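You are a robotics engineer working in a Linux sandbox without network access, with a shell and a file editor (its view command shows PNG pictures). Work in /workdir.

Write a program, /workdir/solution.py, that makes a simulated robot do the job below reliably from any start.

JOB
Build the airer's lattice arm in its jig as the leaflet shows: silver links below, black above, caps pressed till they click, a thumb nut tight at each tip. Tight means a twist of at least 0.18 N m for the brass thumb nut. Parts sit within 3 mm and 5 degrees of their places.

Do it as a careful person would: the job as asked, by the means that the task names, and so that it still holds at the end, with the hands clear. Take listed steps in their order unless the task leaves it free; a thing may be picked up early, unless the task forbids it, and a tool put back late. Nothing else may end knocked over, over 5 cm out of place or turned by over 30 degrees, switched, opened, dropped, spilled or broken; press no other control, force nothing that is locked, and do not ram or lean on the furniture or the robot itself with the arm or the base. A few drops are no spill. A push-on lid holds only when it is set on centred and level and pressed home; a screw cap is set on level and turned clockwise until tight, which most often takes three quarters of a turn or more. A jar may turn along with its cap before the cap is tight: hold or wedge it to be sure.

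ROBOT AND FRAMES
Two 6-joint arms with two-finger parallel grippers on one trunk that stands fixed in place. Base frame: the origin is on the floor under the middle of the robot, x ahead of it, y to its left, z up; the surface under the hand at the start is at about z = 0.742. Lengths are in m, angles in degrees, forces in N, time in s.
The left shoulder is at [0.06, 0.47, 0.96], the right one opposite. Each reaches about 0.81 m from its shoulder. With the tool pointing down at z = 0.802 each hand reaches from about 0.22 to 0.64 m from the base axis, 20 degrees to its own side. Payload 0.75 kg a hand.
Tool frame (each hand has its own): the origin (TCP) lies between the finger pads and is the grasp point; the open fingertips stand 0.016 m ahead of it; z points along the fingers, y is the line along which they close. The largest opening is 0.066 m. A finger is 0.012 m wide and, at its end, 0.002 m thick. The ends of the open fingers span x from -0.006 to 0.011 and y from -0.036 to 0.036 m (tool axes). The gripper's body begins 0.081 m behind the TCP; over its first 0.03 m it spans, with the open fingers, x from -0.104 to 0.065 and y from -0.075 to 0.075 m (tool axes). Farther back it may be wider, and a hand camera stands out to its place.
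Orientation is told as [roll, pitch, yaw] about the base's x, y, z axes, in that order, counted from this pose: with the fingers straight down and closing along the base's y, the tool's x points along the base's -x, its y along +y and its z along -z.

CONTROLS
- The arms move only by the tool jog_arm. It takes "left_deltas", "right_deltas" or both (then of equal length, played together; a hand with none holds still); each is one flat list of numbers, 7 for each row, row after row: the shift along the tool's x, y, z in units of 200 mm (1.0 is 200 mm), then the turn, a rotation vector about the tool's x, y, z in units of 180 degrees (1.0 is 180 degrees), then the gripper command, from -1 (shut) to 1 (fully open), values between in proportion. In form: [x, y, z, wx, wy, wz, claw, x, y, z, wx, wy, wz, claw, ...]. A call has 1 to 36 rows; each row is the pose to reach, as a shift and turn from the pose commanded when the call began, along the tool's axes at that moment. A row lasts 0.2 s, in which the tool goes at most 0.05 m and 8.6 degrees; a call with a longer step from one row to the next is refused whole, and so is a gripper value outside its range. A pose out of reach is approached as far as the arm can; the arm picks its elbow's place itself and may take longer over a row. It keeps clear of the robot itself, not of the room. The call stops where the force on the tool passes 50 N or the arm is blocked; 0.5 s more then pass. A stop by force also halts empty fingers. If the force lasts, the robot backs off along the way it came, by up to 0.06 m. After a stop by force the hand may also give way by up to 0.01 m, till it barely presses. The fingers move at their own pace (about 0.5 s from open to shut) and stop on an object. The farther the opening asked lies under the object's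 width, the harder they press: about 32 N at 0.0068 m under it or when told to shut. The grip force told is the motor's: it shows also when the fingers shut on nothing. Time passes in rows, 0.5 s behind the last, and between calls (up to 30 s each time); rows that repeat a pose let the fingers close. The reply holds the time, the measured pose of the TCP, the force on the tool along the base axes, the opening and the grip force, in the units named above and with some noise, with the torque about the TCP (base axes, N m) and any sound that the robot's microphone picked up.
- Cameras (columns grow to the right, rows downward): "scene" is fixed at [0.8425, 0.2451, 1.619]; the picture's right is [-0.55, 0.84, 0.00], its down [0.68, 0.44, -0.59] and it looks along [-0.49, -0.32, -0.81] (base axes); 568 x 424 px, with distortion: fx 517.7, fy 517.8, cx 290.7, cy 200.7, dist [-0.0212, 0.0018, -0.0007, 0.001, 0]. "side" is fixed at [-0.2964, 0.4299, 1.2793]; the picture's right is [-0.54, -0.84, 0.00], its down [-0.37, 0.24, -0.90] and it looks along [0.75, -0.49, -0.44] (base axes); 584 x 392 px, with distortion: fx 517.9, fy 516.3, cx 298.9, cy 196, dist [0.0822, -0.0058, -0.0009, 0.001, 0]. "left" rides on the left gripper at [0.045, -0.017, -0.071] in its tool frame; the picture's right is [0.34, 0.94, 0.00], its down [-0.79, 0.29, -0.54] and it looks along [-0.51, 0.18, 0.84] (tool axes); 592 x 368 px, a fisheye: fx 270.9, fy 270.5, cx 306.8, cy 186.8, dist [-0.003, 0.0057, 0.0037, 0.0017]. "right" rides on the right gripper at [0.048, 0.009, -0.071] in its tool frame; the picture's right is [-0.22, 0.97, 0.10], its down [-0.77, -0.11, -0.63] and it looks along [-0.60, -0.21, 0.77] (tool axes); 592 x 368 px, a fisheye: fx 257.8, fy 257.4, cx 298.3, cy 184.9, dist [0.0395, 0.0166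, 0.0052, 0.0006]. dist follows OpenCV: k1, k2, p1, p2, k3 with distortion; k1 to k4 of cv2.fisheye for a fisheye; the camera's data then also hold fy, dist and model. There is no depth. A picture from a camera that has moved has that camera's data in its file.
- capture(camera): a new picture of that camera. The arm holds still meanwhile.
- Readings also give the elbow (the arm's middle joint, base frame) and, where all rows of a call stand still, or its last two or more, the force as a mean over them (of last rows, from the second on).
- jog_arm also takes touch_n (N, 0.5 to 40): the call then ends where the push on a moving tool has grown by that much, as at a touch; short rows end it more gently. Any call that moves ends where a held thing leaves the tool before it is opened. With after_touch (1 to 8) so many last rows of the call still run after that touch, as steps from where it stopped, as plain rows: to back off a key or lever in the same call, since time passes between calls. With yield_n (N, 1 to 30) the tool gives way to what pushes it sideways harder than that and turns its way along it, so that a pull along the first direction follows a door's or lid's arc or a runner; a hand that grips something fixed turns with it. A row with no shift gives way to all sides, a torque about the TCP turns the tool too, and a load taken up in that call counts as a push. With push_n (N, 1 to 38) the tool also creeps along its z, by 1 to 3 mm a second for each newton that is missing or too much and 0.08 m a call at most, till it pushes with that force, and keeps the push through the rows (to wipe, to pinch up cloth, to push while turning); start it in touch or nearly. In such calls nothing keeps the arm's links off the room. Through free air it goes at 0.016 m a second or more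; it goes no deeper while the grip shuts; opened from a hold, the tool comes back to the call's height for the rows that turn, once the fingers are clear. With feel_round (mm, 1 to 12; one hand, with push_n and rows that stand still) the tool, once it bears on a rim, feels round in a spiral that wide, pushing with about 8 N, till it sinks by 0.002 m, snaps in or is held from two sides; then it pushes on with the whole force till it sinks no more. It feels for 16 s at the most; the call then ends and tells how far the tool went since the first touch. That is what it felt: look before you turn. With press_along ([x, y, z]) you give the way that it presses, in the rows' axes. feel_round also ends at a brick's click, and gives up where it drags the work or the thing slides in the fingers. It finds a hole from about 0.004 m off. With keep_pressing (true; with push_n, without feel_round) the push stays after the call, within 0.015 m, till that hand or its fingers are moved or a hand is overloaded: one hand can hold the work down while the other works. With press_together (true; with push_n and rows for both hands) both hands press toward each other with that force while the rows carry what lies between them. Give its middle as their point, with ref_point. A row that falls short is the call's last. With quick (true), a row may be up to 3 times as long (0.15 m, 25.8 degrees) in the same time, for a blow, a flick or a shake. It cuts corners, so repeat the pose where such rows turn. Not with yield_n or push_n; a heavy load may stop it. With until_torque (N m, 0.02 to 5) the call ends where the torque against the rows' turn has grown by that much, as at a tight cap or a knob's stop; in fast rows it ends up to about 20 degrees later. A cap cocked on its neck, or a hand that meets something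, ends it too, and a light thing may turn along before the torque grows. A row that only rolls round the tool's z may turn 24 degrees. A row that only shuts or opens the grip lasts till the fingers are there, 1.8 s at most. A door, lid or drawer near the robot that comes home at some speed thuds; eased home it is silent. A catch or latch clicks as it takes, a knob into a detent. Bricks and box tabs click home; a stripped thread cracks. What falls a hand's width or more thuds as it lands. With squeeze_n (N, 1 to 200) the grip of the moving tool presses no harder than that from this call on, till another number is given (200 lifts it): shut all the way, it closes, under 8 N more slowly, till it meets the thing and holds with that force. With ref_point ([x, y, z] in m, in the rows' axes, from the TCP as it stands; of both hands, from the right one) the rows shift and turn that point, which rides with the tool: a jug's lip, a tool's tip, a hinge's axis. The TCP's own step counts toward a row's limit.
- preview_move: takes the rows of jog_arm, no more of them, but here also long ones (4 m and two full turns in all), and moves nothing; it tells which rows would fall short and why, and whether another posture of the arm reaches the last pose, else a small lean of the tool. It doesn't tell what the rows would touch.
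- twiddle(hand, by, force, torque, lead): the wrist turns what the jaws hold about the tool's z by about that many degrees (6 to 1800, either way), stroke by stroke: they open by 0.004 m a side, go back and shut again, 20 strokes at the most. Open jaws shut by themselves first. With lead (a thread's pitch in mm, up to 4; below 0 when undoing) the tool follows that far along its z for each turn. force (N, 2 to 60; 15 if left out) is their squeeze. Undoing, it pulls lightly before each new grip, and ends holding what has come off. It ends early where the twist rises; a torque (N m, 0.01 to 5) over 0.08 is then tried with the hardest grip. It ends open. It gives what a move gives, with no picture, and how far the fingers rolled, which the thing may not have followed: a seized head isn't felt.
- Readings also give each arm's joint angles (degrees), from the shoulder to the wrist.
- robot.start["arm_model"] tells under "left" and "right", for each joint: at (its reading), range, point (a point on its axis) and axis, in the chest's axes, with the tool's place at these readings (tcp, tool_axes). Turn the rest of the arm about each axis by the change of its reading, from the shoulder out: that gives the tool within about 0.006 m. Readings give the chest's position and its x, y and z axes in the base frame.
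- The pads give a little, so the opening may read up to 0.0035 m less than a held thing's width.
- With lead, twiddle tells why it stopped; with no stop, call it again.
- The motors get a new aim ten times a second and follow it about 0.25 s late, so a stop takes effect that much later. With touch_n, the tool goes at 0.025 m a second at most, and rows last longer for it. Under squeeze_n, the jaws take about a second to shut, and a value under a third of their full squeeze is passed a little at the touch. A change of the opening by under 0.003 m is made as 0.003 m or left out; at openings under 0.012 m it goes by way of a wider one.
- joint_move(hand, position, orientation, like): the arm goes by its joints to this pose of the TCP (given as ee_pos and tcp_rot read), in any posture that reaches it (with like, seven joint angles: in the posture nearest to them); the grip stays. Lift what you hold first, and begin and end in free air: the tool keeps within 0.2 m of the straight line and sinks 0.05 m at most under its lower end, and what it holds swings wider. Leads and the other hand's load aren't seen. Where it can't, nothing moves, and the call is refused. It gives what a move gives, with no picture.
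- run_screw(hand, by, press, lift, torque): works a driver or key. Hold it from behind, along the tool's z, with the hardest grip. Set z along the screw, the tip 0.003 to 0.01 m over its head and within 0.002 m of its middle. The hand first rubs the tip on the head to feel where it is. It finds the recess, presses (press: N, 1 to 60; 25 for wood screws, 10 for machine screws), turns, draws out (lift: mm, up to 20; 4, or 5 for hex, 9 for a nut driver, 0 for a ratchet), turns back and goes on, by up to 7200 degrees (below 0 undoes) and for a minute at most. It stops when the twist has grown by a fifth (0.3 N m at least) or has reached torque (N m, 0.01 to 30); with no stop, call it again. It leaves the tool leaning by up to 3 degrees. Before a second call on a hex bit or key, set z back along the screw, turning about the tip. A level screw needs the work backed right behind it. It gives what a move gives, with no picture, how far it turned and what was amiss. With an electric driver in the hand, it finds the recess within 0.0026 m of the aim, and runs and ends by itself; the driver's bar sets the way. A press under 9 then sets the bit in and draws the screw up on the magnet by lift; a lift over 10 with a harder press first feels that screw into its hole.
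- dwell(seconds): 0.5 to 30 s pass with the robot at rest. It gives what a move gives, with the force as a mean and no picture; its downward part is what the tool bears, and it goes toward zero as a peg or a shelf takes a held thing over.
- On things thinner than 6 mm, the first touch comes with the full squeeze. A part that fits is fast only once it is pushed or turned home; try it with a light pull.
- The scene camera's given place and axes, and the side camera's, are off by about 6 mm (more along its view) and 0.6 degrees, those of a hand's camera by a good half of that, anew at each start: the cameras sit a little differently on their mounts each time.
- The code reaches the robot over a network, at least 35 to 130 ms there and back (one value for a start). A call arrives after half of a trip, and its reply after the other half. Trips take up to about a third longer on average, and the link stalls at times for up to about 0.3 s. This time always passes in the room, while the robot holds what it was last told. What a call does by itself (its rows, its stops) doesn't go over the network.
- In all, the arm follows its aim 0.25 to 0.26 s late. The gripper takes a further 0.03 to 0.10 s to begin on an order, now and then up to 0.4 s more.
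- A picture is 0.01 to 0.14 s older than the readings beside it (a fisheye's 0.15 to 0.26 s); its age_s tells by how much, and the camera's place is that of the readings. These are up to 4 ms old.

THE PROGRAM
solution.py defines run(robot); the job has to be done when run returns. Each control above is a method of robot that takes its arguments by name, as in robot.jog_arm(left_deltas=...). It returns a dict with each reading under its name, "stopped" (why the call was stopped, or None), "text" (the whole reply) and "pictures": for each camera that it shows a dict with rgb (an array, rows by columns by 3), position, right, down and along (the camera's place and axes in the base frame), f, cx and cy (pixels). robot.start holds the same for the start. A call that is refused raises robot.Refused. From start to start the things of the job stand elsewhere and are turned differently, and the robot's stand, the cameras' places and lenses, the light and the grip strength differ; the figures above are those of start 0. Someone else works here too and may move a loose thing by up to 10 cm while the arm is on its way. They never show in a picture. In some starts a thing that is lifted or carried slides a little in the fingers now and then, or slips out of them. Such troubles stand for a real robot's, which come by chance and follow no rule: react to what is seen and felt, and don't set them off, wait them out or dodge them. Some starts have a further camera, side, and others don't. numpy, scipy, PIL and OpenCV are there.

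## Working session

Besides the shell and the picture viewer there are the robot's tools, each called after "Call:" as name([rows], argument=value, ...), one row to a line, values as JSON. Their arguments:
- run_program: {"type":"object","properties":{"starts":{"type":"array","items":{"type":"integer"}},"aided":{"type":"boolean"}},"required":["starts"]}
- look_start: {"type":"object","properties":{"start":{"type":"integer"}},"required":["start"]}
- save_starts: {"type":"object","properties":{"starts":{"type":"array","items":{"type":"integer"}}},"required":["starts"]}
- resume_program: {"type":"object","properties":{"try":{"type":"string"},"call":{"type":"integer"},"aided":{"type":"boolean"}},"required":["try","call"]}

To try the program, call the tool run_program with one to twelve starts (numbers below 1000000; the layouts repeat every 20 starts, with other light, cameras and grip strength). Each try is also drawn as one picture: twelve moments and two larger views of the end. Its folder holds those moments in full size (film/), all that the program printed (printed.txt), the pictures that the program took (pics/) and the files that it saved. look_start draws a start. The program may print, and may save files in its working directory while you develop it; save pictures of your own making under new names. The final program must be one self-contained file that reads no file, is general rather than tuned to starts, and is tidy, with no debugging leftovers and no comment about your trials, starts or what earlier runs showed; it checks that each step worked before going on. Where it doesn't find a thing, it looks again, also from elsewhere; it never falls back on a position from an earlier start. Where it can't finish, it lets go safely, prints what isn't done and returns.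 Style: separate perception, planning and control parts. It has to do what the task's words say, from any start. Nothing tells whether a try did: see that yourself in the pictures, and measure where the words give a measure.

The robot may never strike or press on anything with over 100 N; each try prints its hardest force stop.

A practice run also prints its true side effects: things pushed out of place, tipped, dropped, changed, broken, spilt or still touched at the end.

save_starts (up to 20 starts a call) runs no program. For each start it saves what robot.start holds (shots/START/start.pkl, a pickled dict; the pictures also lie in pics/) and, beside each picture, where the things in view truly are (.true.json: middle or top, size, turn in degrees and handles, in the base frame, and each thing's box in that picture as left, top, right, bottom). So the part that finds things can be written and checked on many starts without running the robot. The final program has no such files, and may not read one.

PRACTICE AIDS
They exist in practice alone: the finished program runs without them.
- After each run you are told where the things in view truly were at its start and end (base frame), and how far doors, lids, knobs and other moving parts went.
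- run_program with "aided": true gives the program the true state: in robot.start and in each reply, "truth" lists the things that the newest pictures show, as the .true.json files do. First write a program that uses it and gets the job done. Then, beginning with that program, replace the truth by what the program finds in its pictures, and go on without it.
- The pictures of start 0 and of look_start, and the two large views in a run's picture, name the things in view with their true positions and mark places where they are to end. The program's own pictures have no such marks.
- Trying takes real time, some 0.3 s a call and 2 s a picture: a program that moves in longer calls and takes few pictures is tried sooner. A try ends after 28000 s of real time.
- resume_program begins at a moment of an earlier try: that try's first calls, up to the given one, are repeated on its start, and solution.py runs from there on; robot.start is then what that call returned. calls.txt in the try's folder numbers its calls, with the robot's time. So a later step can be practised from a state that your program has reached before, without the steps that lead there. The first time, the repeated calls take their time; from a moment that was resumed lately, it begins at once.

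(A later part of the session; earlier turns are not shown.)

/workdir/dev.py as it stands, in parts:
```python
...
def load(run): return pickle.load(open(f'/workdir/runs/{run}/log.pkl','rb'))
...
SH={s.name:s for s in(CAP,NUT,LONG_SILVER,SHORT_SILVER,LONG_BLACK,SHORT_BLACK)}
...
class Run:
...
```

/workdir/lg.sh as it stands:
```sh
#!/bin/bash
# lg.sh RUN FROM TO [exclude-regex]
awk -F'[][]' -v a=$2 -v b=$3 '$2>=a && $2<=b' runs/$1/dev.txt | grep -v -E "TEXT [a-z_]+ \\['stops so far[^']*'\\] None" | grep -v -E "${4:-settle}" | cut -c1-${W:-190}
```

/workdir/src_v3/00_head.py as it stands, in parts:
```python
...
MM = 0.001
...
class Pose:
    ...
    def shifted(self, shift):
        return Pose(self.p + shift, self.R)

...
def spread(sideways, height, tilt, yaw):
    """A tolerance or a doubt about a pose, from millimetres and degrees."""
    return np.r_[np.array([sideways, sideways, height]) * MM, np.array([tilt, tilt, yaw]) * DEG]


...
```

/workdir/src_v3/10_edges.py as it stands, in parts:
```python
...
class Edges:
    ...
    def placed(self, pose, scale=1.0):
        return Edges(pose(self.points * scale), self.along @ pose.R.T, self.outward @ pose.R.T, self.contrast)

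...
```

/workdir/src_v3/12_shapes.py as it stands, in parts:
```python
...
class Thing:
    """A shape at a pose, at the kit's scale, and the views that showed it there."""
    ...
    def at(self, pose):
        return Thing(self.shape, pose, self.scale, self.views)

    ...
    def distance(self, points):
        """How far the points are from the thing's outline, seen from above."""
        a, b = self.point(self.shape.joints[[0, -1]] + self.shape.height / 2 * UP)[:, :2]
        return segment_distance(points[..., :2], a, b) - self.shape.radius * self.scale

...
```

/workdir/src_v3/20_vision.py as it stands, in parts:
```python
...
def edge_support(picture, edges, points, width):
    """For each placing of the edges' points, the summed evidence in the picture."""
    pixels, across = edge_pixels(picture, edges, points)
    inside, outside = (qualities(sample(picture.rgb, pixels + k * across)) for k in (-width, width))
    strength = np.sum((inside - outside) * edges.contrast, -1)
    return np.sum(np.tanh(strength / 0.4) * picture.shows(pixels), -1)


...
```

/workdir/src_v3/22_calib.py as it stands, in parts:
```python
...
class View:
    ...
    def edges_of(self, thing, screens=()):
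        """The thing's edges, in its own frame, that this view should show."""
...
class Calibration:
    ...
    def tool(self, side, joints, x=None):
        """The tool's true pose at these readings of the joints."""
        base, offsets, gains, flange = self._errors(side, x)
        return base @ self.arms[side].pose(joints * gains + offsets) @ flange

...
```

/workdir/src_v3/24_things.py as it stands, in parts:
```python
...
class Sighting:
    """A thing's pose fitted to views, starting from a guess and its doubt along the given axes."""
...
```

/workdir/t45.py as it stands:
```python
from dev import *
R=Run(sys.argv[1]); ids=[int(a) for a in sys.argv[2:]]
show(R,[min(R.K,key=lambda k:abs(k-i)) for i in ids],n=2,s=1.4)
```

View /workdir/v/a.png

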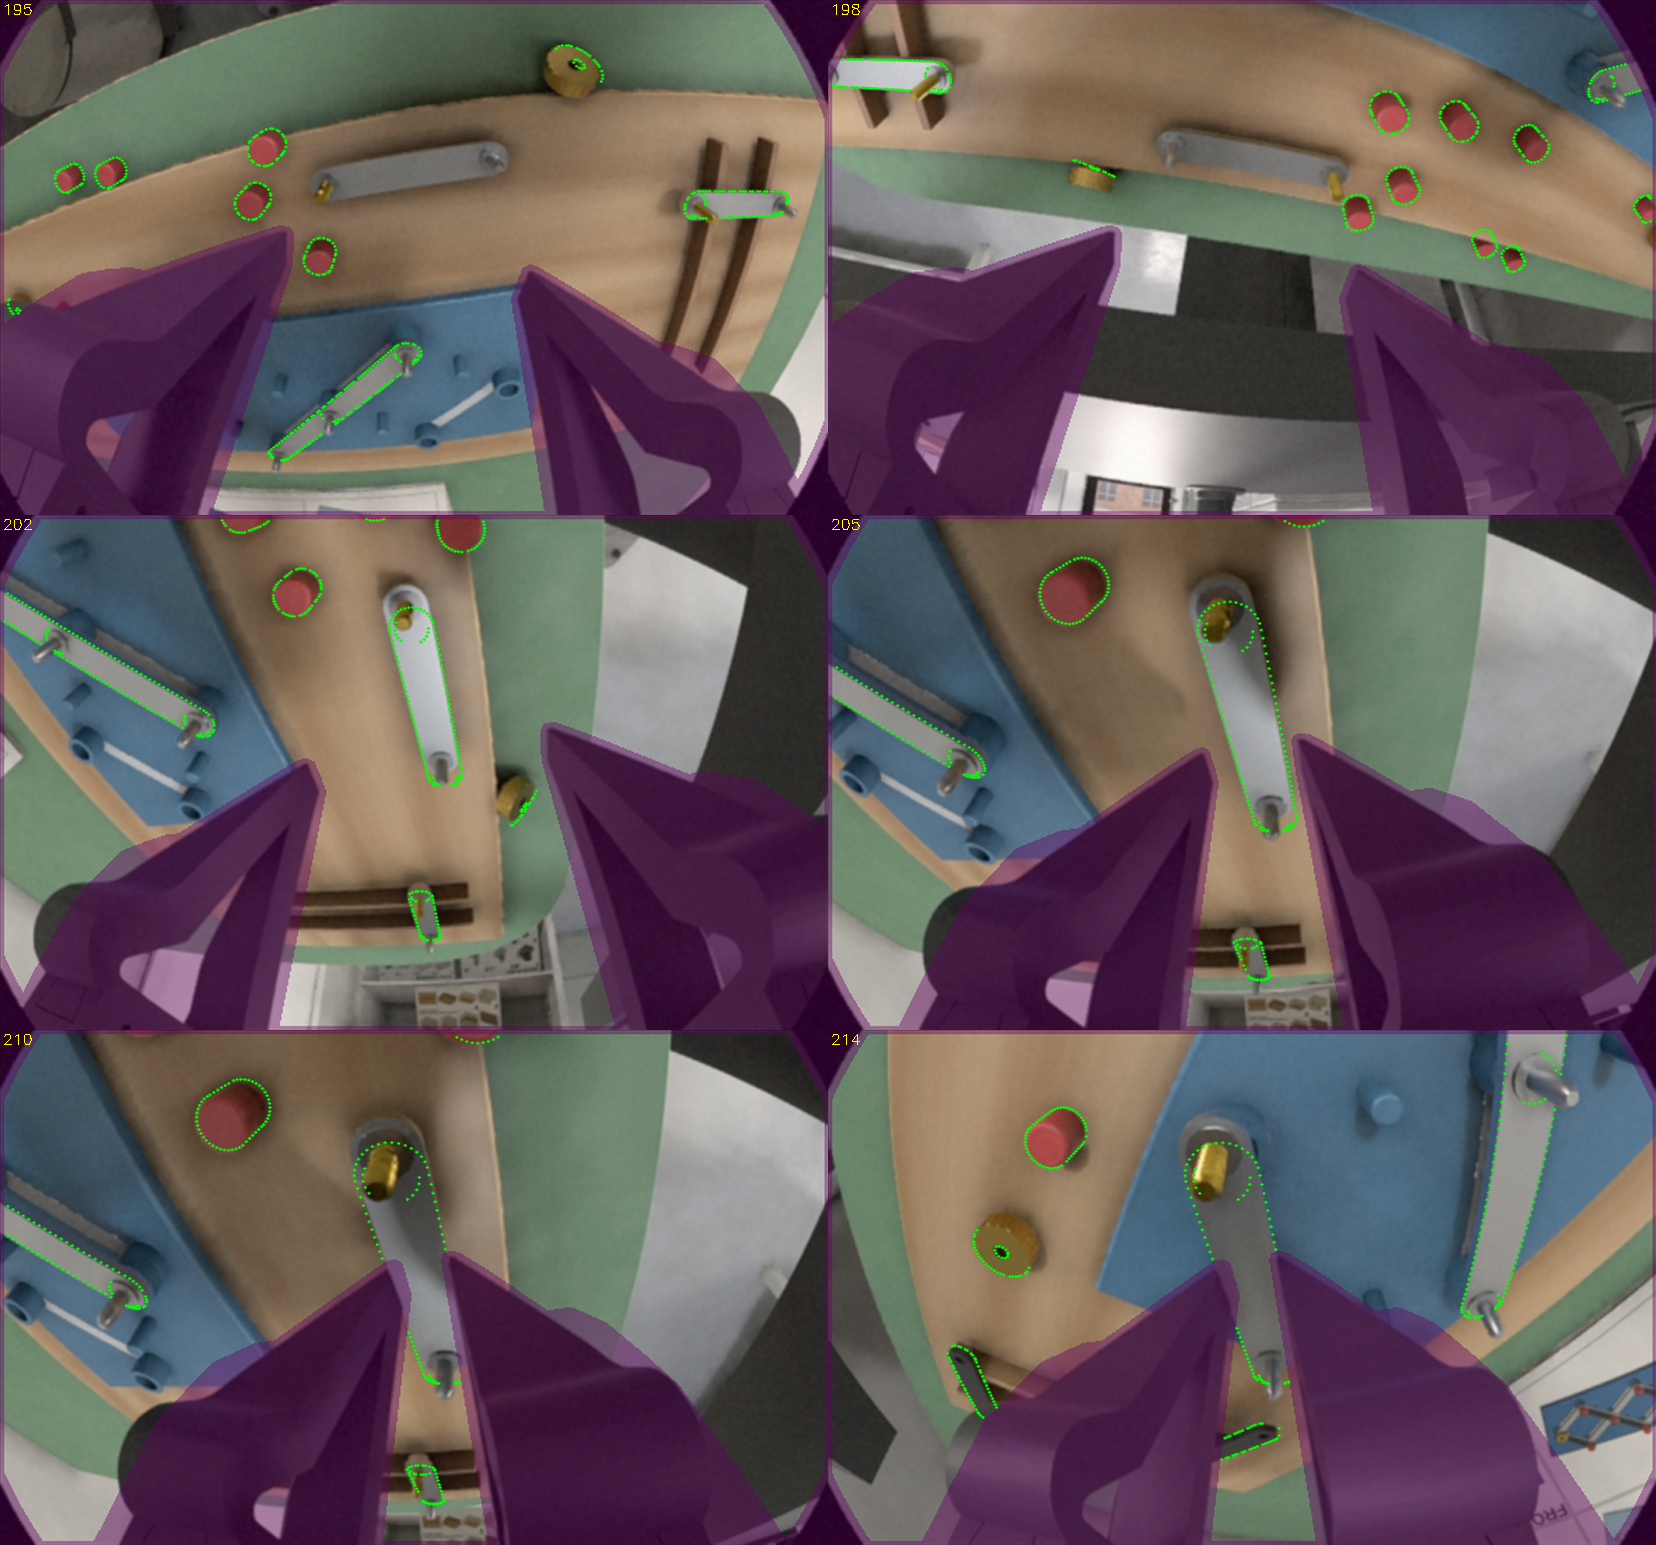

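```bash
cd /workdir && grep -H "SLID" runs/020*/dev.txt | cut -c10-180 | head -20; grep -h "cpu" runs/020*/dev.txt | tr '\n' ' '; echo; for k in "confirm long s" "confirm short s" "confirm long b" "confirm short b" "confirm cap" "confirm thumb" "track"; do echo -n "$k: "; grep -h "$k" runs/020*/dev.txt | grep -o -E " [0-9]+ [01]\.[0-9]+ \[" | awk -v k="$k" 'k!="track" || NR%2==1 {print int($2*10)}' | sort -n | uniq -c | awk '{printf "%s:%s ",$2,$1}'; echo; done; W=150 ./lg.sh 020_start11 92 135 "settle|sink"; python t45.py 020_start10 309 313 326 330
```

```text
start10/dev.txt:[207] track 63 0.74 [ 0.07  0.22 -0.01] | slid 76 0.87 [-0.04 -0.01  1.21] [-0.   -0.19 -0.03] SLID
start10/dev.txt:[467] track 55 0.77 [-0.75  0.2  -0.01] | slid 77 0.96 [-0.9  -0.4   0.75] [ 0.   -0.82 -0.14] SLID
start10/dev.txt:[498] track 66 0.78 [-0.5   0.07 -0.01] | slid 82 0.98 [-0.59  0.12  1.15] [-0.    0.1   0.09] SLID
start10/dev.txt:[589] track 15 0.62 [ 0.04 -0.1  -0.  ] | slid 25 1.0 [-0.75  0.14  1.82] [-0.   -1.19  0.  ] SLID
start10/dev.txt:[635] track 17 0.74 [-0.77 -0.09 -0.  ] | slid 22 0.96 [-1.11  0.05  0.96] [-0.   -2.98 -0.  ] SLID
start10/dev.txt:[679] track 15 0.62 [ 0.47 -0.06 -0.  ] | slid 24 1.0 [-0.21  0.11  1.63] [-0.   -1.16  0.  ] SLID
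start10/dev.txt:[717] track 15 0.58 [ 0.05  0.04 -0.  ] | slid 27 1.0 [-0.84  0.13  2.07] [-0.    0.38  0.  ] SLID
start10/dev.txt:[837] track 13 0.62 [-0.17 -0.04 -0.  ] | slid 21 1.0 [-0.54 -0.15  1.29] [ 0.   -4.77 -0.  ] SLID
start10/dev.txt:[896] track 14 0.61 [-0.33  0.05 -0.  ] | slid 22 1.0 [-0.86 -0.17  1.47] [ 0.   -0.61 -0.  ] SLID
start10/dev.txt:[940] track 16 0.76 [-0.02  0.08 -0.  ] | slid 20 0.91 [ 0.37 -0.09 -0.25] [ 0.   -5.32  0.  ] SLID
start11/dev.txt:[57] track 46 0.6 [-0.2  -0.18  0.  ] | slid 54 0.71 [-0.43 -0.1  -0.62] [-0.01 -0.47 -0.08] SLID
start11/dev.txt:[374] track 48 0.66 [-0.79 -0.47 -0.01] | slid 70 0.96 [-1.32 -0.07  2.23] [-0.   -0.62 -0.03] SLID
start11/dev.txt:[617] track 59 0.81 [ 0.27 -0.04  0.01] | slid 70 0.95 [ 0.4   0.27 -0.96] [-0.   -0.61 -0.08] SLID
start11/dev.txt:[649] track 20 0.8 [-0.15 -0.03 -0.  ] | slid 25 1.0 [-0.77  0.13  1.26] [-0.    2.47  0.  ] SLID
start11/dev.txt:[734] track 11 0.48 [ 0.1   0.01 -0.  ] | slid 19 0.73 [ 4.81 -0.1  -5.7 ] [ 0.   -3.43 -0.  ] SLID
start12/dev.txt:[353] track 56 0.78 [-0.01  0.07  0.  ] | slid 66 0.92 [-0.12 -0.47  1.43] [ 0.   -0.56 -0.17] SLID
start12/dev.txt:[386] track 43 0.6 [-0.47  0.01 -0.  ] | slid 69 0.93 [-0.49  0.36  2.02] [-0.   -0.85  0.2 ] SLID
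start13/dev.txt:[383] track 38 0.54 [ 0.08 -0.04 -0.  ] | slid 67 0.93 [ 1.09 -0.07  0.74] [ 0.02 -0.92  0.21] SLID
start13/dev.txt:[412] track 66 0.8 [-0.53  0.12 -0.01] | slid 81 0.96 [-0.73  0.15  1.65] [-0.   -0.45  0.02] SLID
start14/dev.txt:[345] track 46 0.63 [ 0.17  0.22 -0.01] | slid 79 0.96 [-0.18  0.27  2.07] [-0.   -0.63  0.13] SLID
[1312] cpu 44.632018752 [1553] cpu 86.565475492 [605] cpu 44.008000712 [647] cpu 50.402147385 [2139] cpu 97.446142639 [2776] cpu 134.634220724 [1230] cpu 41.039744685 [1241] cpu 58.691309 [1108] cpu 40.217019265 [1170] cpu 41.444977105 [1186] cpu 49.26305153 [1149] cpu 40.356241513 
confirm long s: 7:1 8:17 9:32 
confirm short s: 6:4 7:2 8:16 9:49 
confirm long b: 7:2 8:9 9:38 10:1 
confirm short b: 6:2 7:3 8:18 9:38 10:5 
confirm cap: 0:1 5:2 6:1 7:14 8:33 9:119 10:74 
confirm thumb: 1:1 7:1 8:3 9:19 10:5 
track: 3:2 4:24 5:58 6:49 7:74 8:137 9:138 10:73 
[95] look left True 109 0.84 [-0.1   0.05 -0.05] [-0.    0.   -0.03]
[95] confirm long silver link 150 0.9 [-0.02 -0.01  0.08] [ 0.07 -0.21 -0.01] [-0.    0.   -0.01] 0.88
[98] shut 13.7 15.1 [-1.    0.39  0.37]
[100] look left True 57 0.83 [-0.05  0.02 -0.06] [ 0.01  0.01 -0.01]
[100] track 86 0.86 [ 0.07  0.1  -0.  ] | slid 90 0.87 [-0.25  0.05  0.7 ] [-0.01 -0.27 -0.1 ] 
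[102] TEXT jog_arm ['stopped in row 10 (left hand): the held thing left the tool; the commanded pose is now the measured one'] stopped in row 10 (left
[102] !!! TROUBLE the left hand was stopped: stopped in row 10 (left hand): the held thing left the tool; the commanded pose is now the measured one
[109] look left True 149 0.96 [0.11 0.   0.06] [-0.01 -0.03  0.02]
[109] follow long silver link (-26.0 214.0 7.7 y99.0 t0.0) 0.55
[111] look left True 235 0.98 [-0.08  0.12 -0.02] [ 0.02  0.02 -0.01]
[114] look left True 349 0.99 [0.02 0.03 0.07] [-0.05  0.02 -0.05]
[114] identify long silver link [(305, 0.84, '(-25.1 211.8 8.4 y100.4 t19.9)'), (305, 0.84, '(-25.1 211.8 8.4 y100.4 t19.9)'), (203, 0.57, '(-26.0 211
[114]   colour 0.88 (-25.1 211.8 8.4 y100.4 t19.9)
[114] === PLAN long silver link left 0.6 lean 10 [-36.34   0.    13.29] True (-25.1 211.8 8.4 y-79.6 t19.9) (0.0 54.3 12.9 y-50.0 t0.0)
[116] look left True 210 0.86 [-0.03  0.09 -0.07] [-0.02  0.    0.03]
[116] confirm long silver link 141 0.87 [ 0.14 -0.01  0.23] [ 0.34 -1.43 -0.01] [ 0.   -0.    0.09] 0.53
[119] look left True 105 0.89 [-0.11  0.09 -0.16] [ 0.01  0.02 -0.01]
[119] confirm long silver link 135 0.83 [-0.07  0.65  0.28] [ 0.18 -0.32  0.01] [-0.   -0.   -0.01] 0.39
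[124] shut 13.9 15.1 [-0.57 -0.15  0.5 ]
[126] look left True 69 0.9 [-0.11 -0.02 -0.04] [-0.01  0.01 -0.02]
[126] track 82 0.77 [-0.37  0.11  0.  ] | slid 80 0.75 [ 0.02 -0.24 -0.72] [0.   0.36 0.09] 
[130] look left True 196 1.0 [-0.02  0.05 -0.21] [0.06 0.01 0.02]
[130] track 72 0.67 [-0.02 -0.04  0.01] | slid 74 0.7 [-0.09 -0.22 -1.22] [ 0.   -0.41  0.09] 
```

View /workdir/v/a.png

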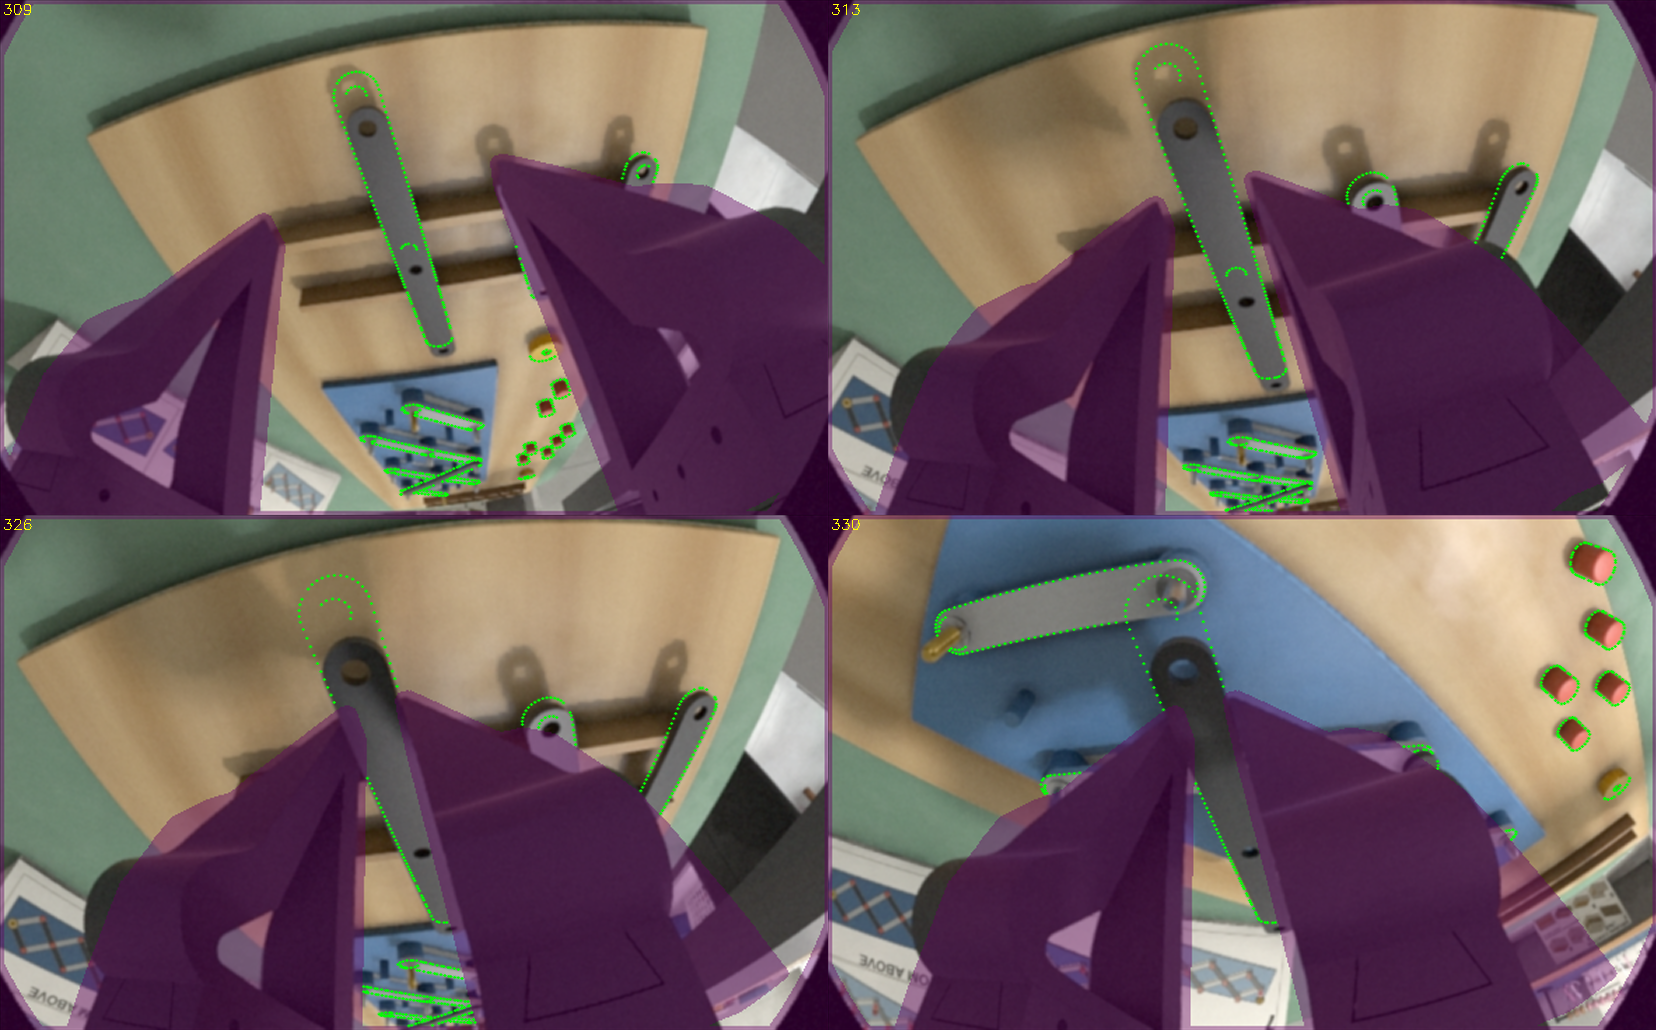

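```bash
cd /workdir && cat > t46.py <<'E'
from dev import *
import re
from multiprocessing import Pool
def job(run):
    R=Run(run); out=[]
    for l in open(f'runs/{run}/dev.txt'):
        m=re.match(r'\[(\d+)\] (confirm (\w+ \w+ link)|track)',l)
        if not m: continue
        i=int(m.group(1)); v=R[i]
        if m.group(3): 
            t=min((t for t in v.things if t.shape.name==m.group(3)),key=lambda t:t.distance(v.tool.p)); scr=[k for k in v.things if k is not t]
        elif v.held.shape.is_link: t=v.held.at(v.tool@v.held.pose); scr=[]
        else: continue
        v.picture.rgb=v.picture.rgb.astype(np.float16)
        out.append((run,i,m.group(2)[:5],v,t.shape.name,t.pose,t.scale,[(k.shape.name,k.pose,k.scale) for k in scr])); v.things=v.held=None
    return out
if __name__=='__main__':
    D=sum(Pool(4).map(job,[r[5:] for r in sorted(glob.glob('runs/020_*'))]),[])
    pickle.dump(D,open('linkviews.pkl','wb')); print(len(D))
E
nproc; time python t46.py; cat > t47.py <<'E'
from dev import *
D=pickle.load(open('linkviews.pkl','rb'))
def lengthwise(link, views, screens):
    shifts = np.outer(np.arange(-20, 20.1, 0.4) * MM, link.pose.R[:, 0])
    support = 0
    for view in views:
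        edges = view.edges_of(link, screens).placed(link.pose, link.scale)
        edges = edges[abs(edges.outward @ link.pose.R[:, 0]) > 0.3]
        support = support + edge_support(view.picture, edges.placed(view.into), view.into(edges.points + shifts[:, None]), 2)
    return link.at(link.pose.shifted(shifts[np.argmax(support)]))
n=0
for run,i,kind,v,name,pose,sc,scr in D:
    v.picture.rgb=v.picture.rgb.astype(np.float32)
    t=Thing(SH[name],pose,sc); scr=[Thing(SH[a],b,c) for a,b,c in scr]
    a=Sighting(t,[v],scr,spread(1.5,0.5,0.05,1),((6,3),(2,)))
    u=lengthwise(a.thing,[v],scr); d=(u.pose.p-a.thing.pose.p)@t.pose.R[:,0]*1e3
    if abs(d)>1.5:
        b=Sighting(u,[v],scr,spread(1.5,0.5,0.05,1),((6,3),(2,))); n+=1
        print(run,i,kind,name,round(d,1),a.count,round(a.share,2),b.count,round(b.share,2),round(b.score/a.score,2))
print(n,len(D))
E
time python t47.py
```

```text
2
488
020_start10 234 confi long black link 10.4 132 0.93 107 0.78 0.57
020_start10 309 confi long black link 15.6 112 0.69 154 0.97 2.77
020_start10 313 confi long black link 14.4 121 0.72 148 0.96 2.15
020_start10 326 track long black link 14.8 49 0.53 79 0.96 5.28
020_start10 330 track long black link 13.6 52 0.57 79 0.96 4.41
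020_start10 339 track long black link 15.2 51 0.55 78 0.94 4.49
020_start10 350 track long black link 15.6 53 0.57 75 0.91 3.64
020_start10 368 track long black link 13.6 53 0.58 72 0.88 3.09
020_start11 202 confi short silver link -6.4 71 0.63 111 0.99 3.89
020_start11 205 confi short silver link -5.6 76 0.67 108 0.93 2.77
020_start11 210 track short silver link -5.6 32 0.44 66 0.84 7.49
020_start11 214 track short silver link -6.0 33 0.45 65 0.83 6.88
020_start11 222 track short silver link -6.0 33 0.45 65 0.83 6.88
020_start11 229 track short silver link -6.0 36 0.5 61 0.77 4.04
020_start11 235 track short silver link -5.6 35 0.47 68 0.86 6.61
020_start11 271 confi short silver link -8.4 71 0.63 107 0.94 3.3
020_start11 274 confi short silver link -5.6 73 0.63 110 0.92 3.2
020_start11 280 track short silver link -5.6 31 0.42 65 0.83 8.07
020_start11 284 track short silver link -6.0 35 0.47 63 0.82 5.39
020_start11 291 track short silver link -5.6 38 0.54 63 0.81 3.78
020_start11 298 track short silver link -5.6 38 0.52 64 0.82 4.18
020_start11 320 track short silver link -5.6 36 0.49 66 0.85 5.4
020_start11 540 confi short black link -1.6 100 0.97 101 0.97 1.01
020_start11 551 track short black link 10.4 42 0.69 24 0.51 0.31
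020_start13 366 confi short black link -1.6 103 0.94 104 0.95 1.01
020_start14 139 track short silver link -8.0 36 0.64 34 0.52 0.61
020_start14 221 confi long black link 19.6 126 0.93 106 0.76 0.57
020_start14 225 confi long black link 11.2 124 0.91 113 0.78 0.68
020_start14 262 confi long black link -2.8 150 0.9 150 0.9 1.01
020_start14 305 confi short black link -1.6 108 0.95 109 0.96 1.03
020_start16 405 confi short black link -1.6 100 0.93 100 0.93 1.0
020_start16 416 track short black link 2.0 60 0.85 58 0.83 0.93
020_start6 313 confi short black link -4.0 92 0.91 75 0.73 0.52
020_start6 317 confi short black link -4.4 85 0.84 63 0.61 0.38
020_start7 237 confi long black link -5.2 122 0.92 113 0.9 0.87
020_start7 286 confi long black link -2.4 152 0.93 156 0.95 1.08
020_start7 411 confi short black link -2.4 102 0.88 99 0.87 0.95
020_start8 257 confi long black link 6.0 130 0.91 111 0.79 0.64
020_start8 297 confi long black link -20.0 146 0.9 113 0.67 0.43
020_start8 301 confi long black link 10.0 154 0.93 124 0.8 0.6
020_start9 238 confi long black link -19.6 140 0.93 116 0.71 0.48
020_start9 290 confi long black link 11.2 162 0.96 133 0.81 0.59
42 488
real	0m10.839s
user	0m14.216s
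sys	0m5.665s

real	0m9.080s
user	0m8.394s
sys	0m0.755s
```

```bash
cd /workdir && grep -E "PLAN|TROUBLE|SLID|\] left|heard" runs/020_start11/dev.txt | cut -c1-150 | sed -n 18,200p | grep -v "heard: snap"| head -70; grep -E "track" runs/020_start11/dev.txt | awk -F'[][]' '$2>=725 && $2<=870' | cut -c1-130
```

```text
[296] left 6.5 entry 4.2
[318] left 6.7 entry 4.2
[329] left 6.8 entry 4.2
[329] !!! TROUBLE the short silver link did not go down in its place
[353] === PLAN short silver link right 1.1 lean 10 [ 0.9   0.   13.29] True (-136.0 127.5 0.3 y-90.0 t0.0) (-22.8 -135.7 12.9 y-50.0 t0.0)
[374] track 48 0.66 [-0.79 -0.47 -0.01] | slid 70 0.96 [-1.32 -0.07  2.23] [-0.   -0.62 -0.03] SLID
[396] left 0.4 entry 4.2
[403] === PLAN short silver link left 1.5 lean 10 [-3.82  0.   13.29] True (-102.7 299.7 8.1 y-94.3 t0.0) (22.8 135.7 12.9 y130.0 t0.0)
[427] left 5.3 entry 4.2
[446] left 0.2 entry 4.2
[454] === PLAN long black link right 0.4 lean 5 [-35.26   0.    13.01] True (22.1 -305.8 6.9 y77.0 t0.0) (0.2 53.9 16.7 y50.0 t0.0)
[491] left -1.5 entry 13.9
[499] === PLAN long black link right 0.5 lean 0 [-39.03   0.    12.6 ] True (-18.1 -303.5 8.1 y73.5 t0.0) (0.1 -54.5 16.7 y50.0 t0.0)
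[530] left -0.6 entry 13.9
[537] === PLAN short black link right 3.1 lean 25 [-3.87  0.   13.4 ] True (-64.7 -303.6 7.3 y93.8 t0.0) (-22.6 135.5 16.7 y49.7 t0.0)
[585] left 0.6 entry 16.4
[593] === PLAN short black link right 0.4 lean 0 [ 1.14  0.   12.6 ] True (-118.2 -301.1 7.1 y99.4 t0.0) (23.1 -135.8 16.7 y49.7 t0.0)
[617] track 59 0.81 [ 0.27 -0.04  0.01] | slid 70 0.95 [ 0.4   0.27 -0.96] [-0.   -0.61 -0.08] SLID
[631] left -0.6 entry 16.1
[638] === PLAN cap left 2.8 lean 15 [-0.09  0.   19.73] True (-100.0 75.6 -6.3 y-60.0 t0.0) (45.6 108.8 20.5 y-45.0 t0.0)
[649] track 20 0.8 [-0.15 -0.03 -0.  ] | slid 25 1.0 [-0.77  0.13  1.26] [-0.    2.47  0.  ] SLID
[668] left 0.8 entry 10.2
[678] !!! TROUBLE the left hand was stopped: stopped in row 1 (left hand): the force on the tool passed its limit at 50 N (the readings are from after
[716] === PLAN cap left 2.8 lean 20 [-1.43  0.   20.02] True (-156.9 66.4 -6.2 y-60.0 t0.0) (45.6 108.8 20.5 y-90.0 t0.0)
[734] track 11 0.48 [ 0.1   0.01 -0.  ] | slid 19 0.73 [ 4.81 -0.1  -5.7 ] [ 0.   -3.43 -0.  ] SLID
[769] left 16.7 entry 10.2
[806] left 15.8 entry 10.2
[843] left 15.9 entry 10.2
[864] left 15.4 entry 10.2
[864] !!! TROUBLE the cap did not go down in its place
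[873] !!! TROUBLE the left hand was stopped: out of reach
[894] === PLAN cap left 3.2 lean 20 [-1.43  0.   20.02] True (45.9 109.3 22.0 y-65.2 t0.0) (45.6 108.8 20.5 y-60.0 t0.0)
[921] !!! TROUBLE the left hand was stopped: stopped in row 1 (left hand): the force on the tool passed its limit at 61 N (the readings are from after
[966] === PLAN cap right 8.8 lean 150 [ 5.04  7.13 -2.26] False (-196.2 73.0 -5.5 y16.8 t180.0) (-93.1 112.0 4.5 y76.4 t110.0)
[989] !!! TROUBLE the right hand was stopped: out of reach
[1032] === PLAN cap left 3.4 lean 20 [-1.43  0.   20.02] True (45.7 108.5 22.0 y-28.1 t0.0) (45.6 108.8 20.5 y-15.0 t0.0)
[1058] === PLAN cap left 7.4 lean 150 [-8.13  3.17 -2.26] False (-194.3 75.1 -4.1 y176.2 t180.0) (-93.1 76.0 4.5 y131.2 t110.0)
[1081] left 0.8 entry 4.0
[1092] === PLAN cap left 13.7 lean 68 [-9.23  0.35 13.41] False (-92.7 83.3 1.0 y43.1 t87.8) (-128.1 18.7 -2.7 y-77.6 t27.8)
[1118] left 0.4 entry 4.0
[1130] === PLAN cap left 0.5 lean 5 [ 2.38  0.   18.77] True (-134.1 52.0 -6.3 y-60.0 t0.0) (-45.4 108.9 20.5 y-120.0 t0.0)
[1169] left 2.0 entry 10.2
[1180] === PLAN cap right 1.0 lean 10 [ 1.18  0.   19.31] True (-93.1 43.2 -6.4 y60.0 t0.0) (-0.1 54.4 20.5 y45.0 t0.0)
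[1222] left 2.0 entry 10.2
[1233] === PLAN cap right 0.7 lean 10 [ 1.18  0.   19.31] True (-127.6 16.7 -5.9 y57.6 t0.0) (45.8 0.3 20.5 y45.0 t0.0)
[1263] left 1.7 entry 10.1
[1274] === PLAN cap right 0.1 lean 0 [ 3.5  0.  18.1] True (-89.0 -1.1 -6.5 y60.0 t0.0) (-45.4 -0.1 20.5 y60.0 t0.0)
[1305] left 2.2 entry 10.1
[1316] === PLAN cap right 1.7 lean 0 [ 3.5  0.  18.1] True (-173.2 -67.5 -17.3 y-0.0 t0.0) (0.6 -54.2 20.5 y45.0 t0.0)
[1343] left 9.3 entry 10.0
[1374] left 2.5 entry 10.0
[1385] === PLAN cap right 1.5 lean 0 [ 3.5  0.  18.1] True (-90.5 -131.2 -6.4 y45.0 t0.0) (46.1 -108.6 20.5 y45.0 t0.0)
[1415] left 0.5 entry 10.0
[1425] === PLAN cap right 150.0 lean 20 [ 8.01  0.   17.62] True (-166.7 -33.4 -17.5 y174.8 t0.0) (-44.7 -108.3 20.5 y45.0 t0.0)
[1429] !!! TROUBLE the right hand was stopped: out of reach
[1435] === PLAN cap right 155.5 lean 20 [ 8.01  0.   17.62] True (-165.7 -35.1 -17.6 y-170.2 t0.0) (-44.7 -108.3 20.5 y45.0 t0.0)
[1439] !!! TROUBLE the right hand was stopped: out of reach
[1445] === PLAN cap right 162.2 lean 20 [ 8.01  0.   17.62] True (-166.0 -35.1 -17.7 y-170.2 t0.0) (-44.7 -108.3 20.5 y45.0 t0.0)
[1449] !!! TROUBLE the right hand was stopped: out of reach
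[1455] === PLAN cap right 174.6 lean 20 [ 8.01  0.   17.62] True (-165.9 -35.4 -18.0 y-170.2 t0.0) (-44.7 -108.3 20.5 y45.0 t0.0)
[1459] !!! TROUBLE the right hand was stopped: out of reach
[1465] === PLAN cap right 189.5 lean 20 [ 8.01  0.   17.62] True (-166.1 -35.2 -18.2 y-170.2 t0.0) (-44.7 -108.3 20.5 y45.0 t0.0)
[1469] !!! TROUBLE the right hand was stopped: out of reach
[1475] === PLAN cap right 205.5 lean 20 [ 8.01  0.   17.62] True (-166.1 -35.2 -18.5 y-170.2 t0.0) (-44.7 -108.3 20.5 y45.0 t0.0)
[1479] !!! TROUBLE the right hand was stopped: out of reach
[1485] === PLAN cap right 226.9 lean 20 [ 8.01  0.   17.62] True (-166.1 -35.2 -18.8 y-170.2 t0.0) (-44.7 -108.3 20.5 y45.0 t0.0)
[1489] !!! TROUBLE the right hand was stopped: out of reach
[1495] === PLAN cap left 249.4 lean 20 [ 8.01  0.   17.62] False (-166.4 -35.1 -19.2 y174.8 t0.0) (-127.6 88.0 -6.0 y15.0 t0.0)
[1501] !!! TROUBLE the left hand was stopped: out of reach
[1509] === PLAN cap right 276.6 lean 20 [ 8.01  0.   17.62] True (-166.3 -35.0 -19.6 y-170.2 t0.1) (-44.7 -108.3 20.5 y45.0 t0.0)
[730] track 20 0.87 [-0.37 -0.14 -0.  ] | slid 20 0.87 [-0.53  0.11  0.44] [-0.   1.6  0. ] 
[734] track 11 0.48 [ 0.1   0.01 -0.  ] | slid 19 0.73 [ 4.81 -0.1  -5.7 ] [ 0.   -3.43 -0.  ] SLID
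[771] track 16 0.62 [-0.19  0.23  0.01] | slid 11 0.41 [ 1.82 -0.01 -2.52] [-0.    0.45  0.  ] 
[808] track 13 0.54 [-0.05  0.25  0.  ] | slid 15 0.56 [ 0.63 -0.12 -0.08] [ 0.    2.21 -0.  ] 
[845] track 14 0.54 [-0.03  0.08  0.  ] | slid 16 0.59 [ 2.21 -0.07 -2.67] [-0.    5.09  0.  ] 
```

```bash
cd /workdir && W=170 ./lg.sh 020_start11 862 895 "settle|look"; python t45.py 020_start11 730 734 771 1431 1433 1435
```

```text
[862]   sink [ -0.82   1.05 -15.36] [-0.61 -0.51 -2.75] [-5.5  5.6 16. ]
[863]   sink [ -0.92   1.35 -15.39] [-0.52 -0.32 -2.01] [ 3.9 -4.7 18.5]
[864]   sink [ -0.84   1.48 -15.38] [-0.48 -0.04 -0.78] [-6.7  6.  17.2]
[864] left 15.4 entry 10.2
[864] !!! TROUBLE the cap did not go down in its place
[868]   sink [ 1.3  -2.63  0.95] [-0.67 -0.49  0.22] [-6.3 12.7 23.2]
[869]   sink [ 0.88 -1.22  0.92] [-0.23 -0.43  0.14] [-6.5 13.  23.5]
[870]   sink [ 0.32 -0.63  1.01] [-0.04 -0.3   0.15] [-5.8 11.3 25.3]
[871]   sink [-0.5   0.79  1.15] [ 0.39 -0.06  0.21] [-5.1 10.  24.9]
[873] TEXT jog_arm ["left hand out of reach, approached as far as the arm can: row 1 (row 1: the arm can't take that pose from this posture; short by 0.0 m and 4.0 degree
[873] !!! TROUBLE the left hand was stopped: out of reach
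[879] follow cap (-196.0 76.0 -6.0 y0.0 t0.0) 0.59
[886] identify cap [(90, 0.76, '(-196.3 73.2 -17.0 y-1.2 t1.3)'), (89, 0.77, '(-196.2 73.3 -16.6 y-163.2 t2.8)'), (86, 0.74, '(-196.2 73.0 -17.2 y-163.2 t0.0)')]
[886]   colour 0.99 (-196.2 73.0 -5.5 y16.8 t180.0)
[886] follow cap (86.0 106.0 -6.0 y0.0 t0.0) 0.28
[894] identify cap [(147, 0.99, '(46.0 109.4 22.0 y-5.1 t0.9)'), (147, 0.99, '(46.0 109.4 22.0 y-5.1 t0.9)'), (147, 0.99, '(45.9 109.3 22.0 y-5.2 t0.0)')]
[894]   colour 0.52 (45.9 109.3 22.0 y-5.2 t0.0)
[894] === PLAN cap left 3.2 lean 20 [-1.43  0.   20.02] True (45.9 109.3 22.0 y-65.2 t0.0) (45.6 108.8 20.5 y-60.0 t0.0)
```

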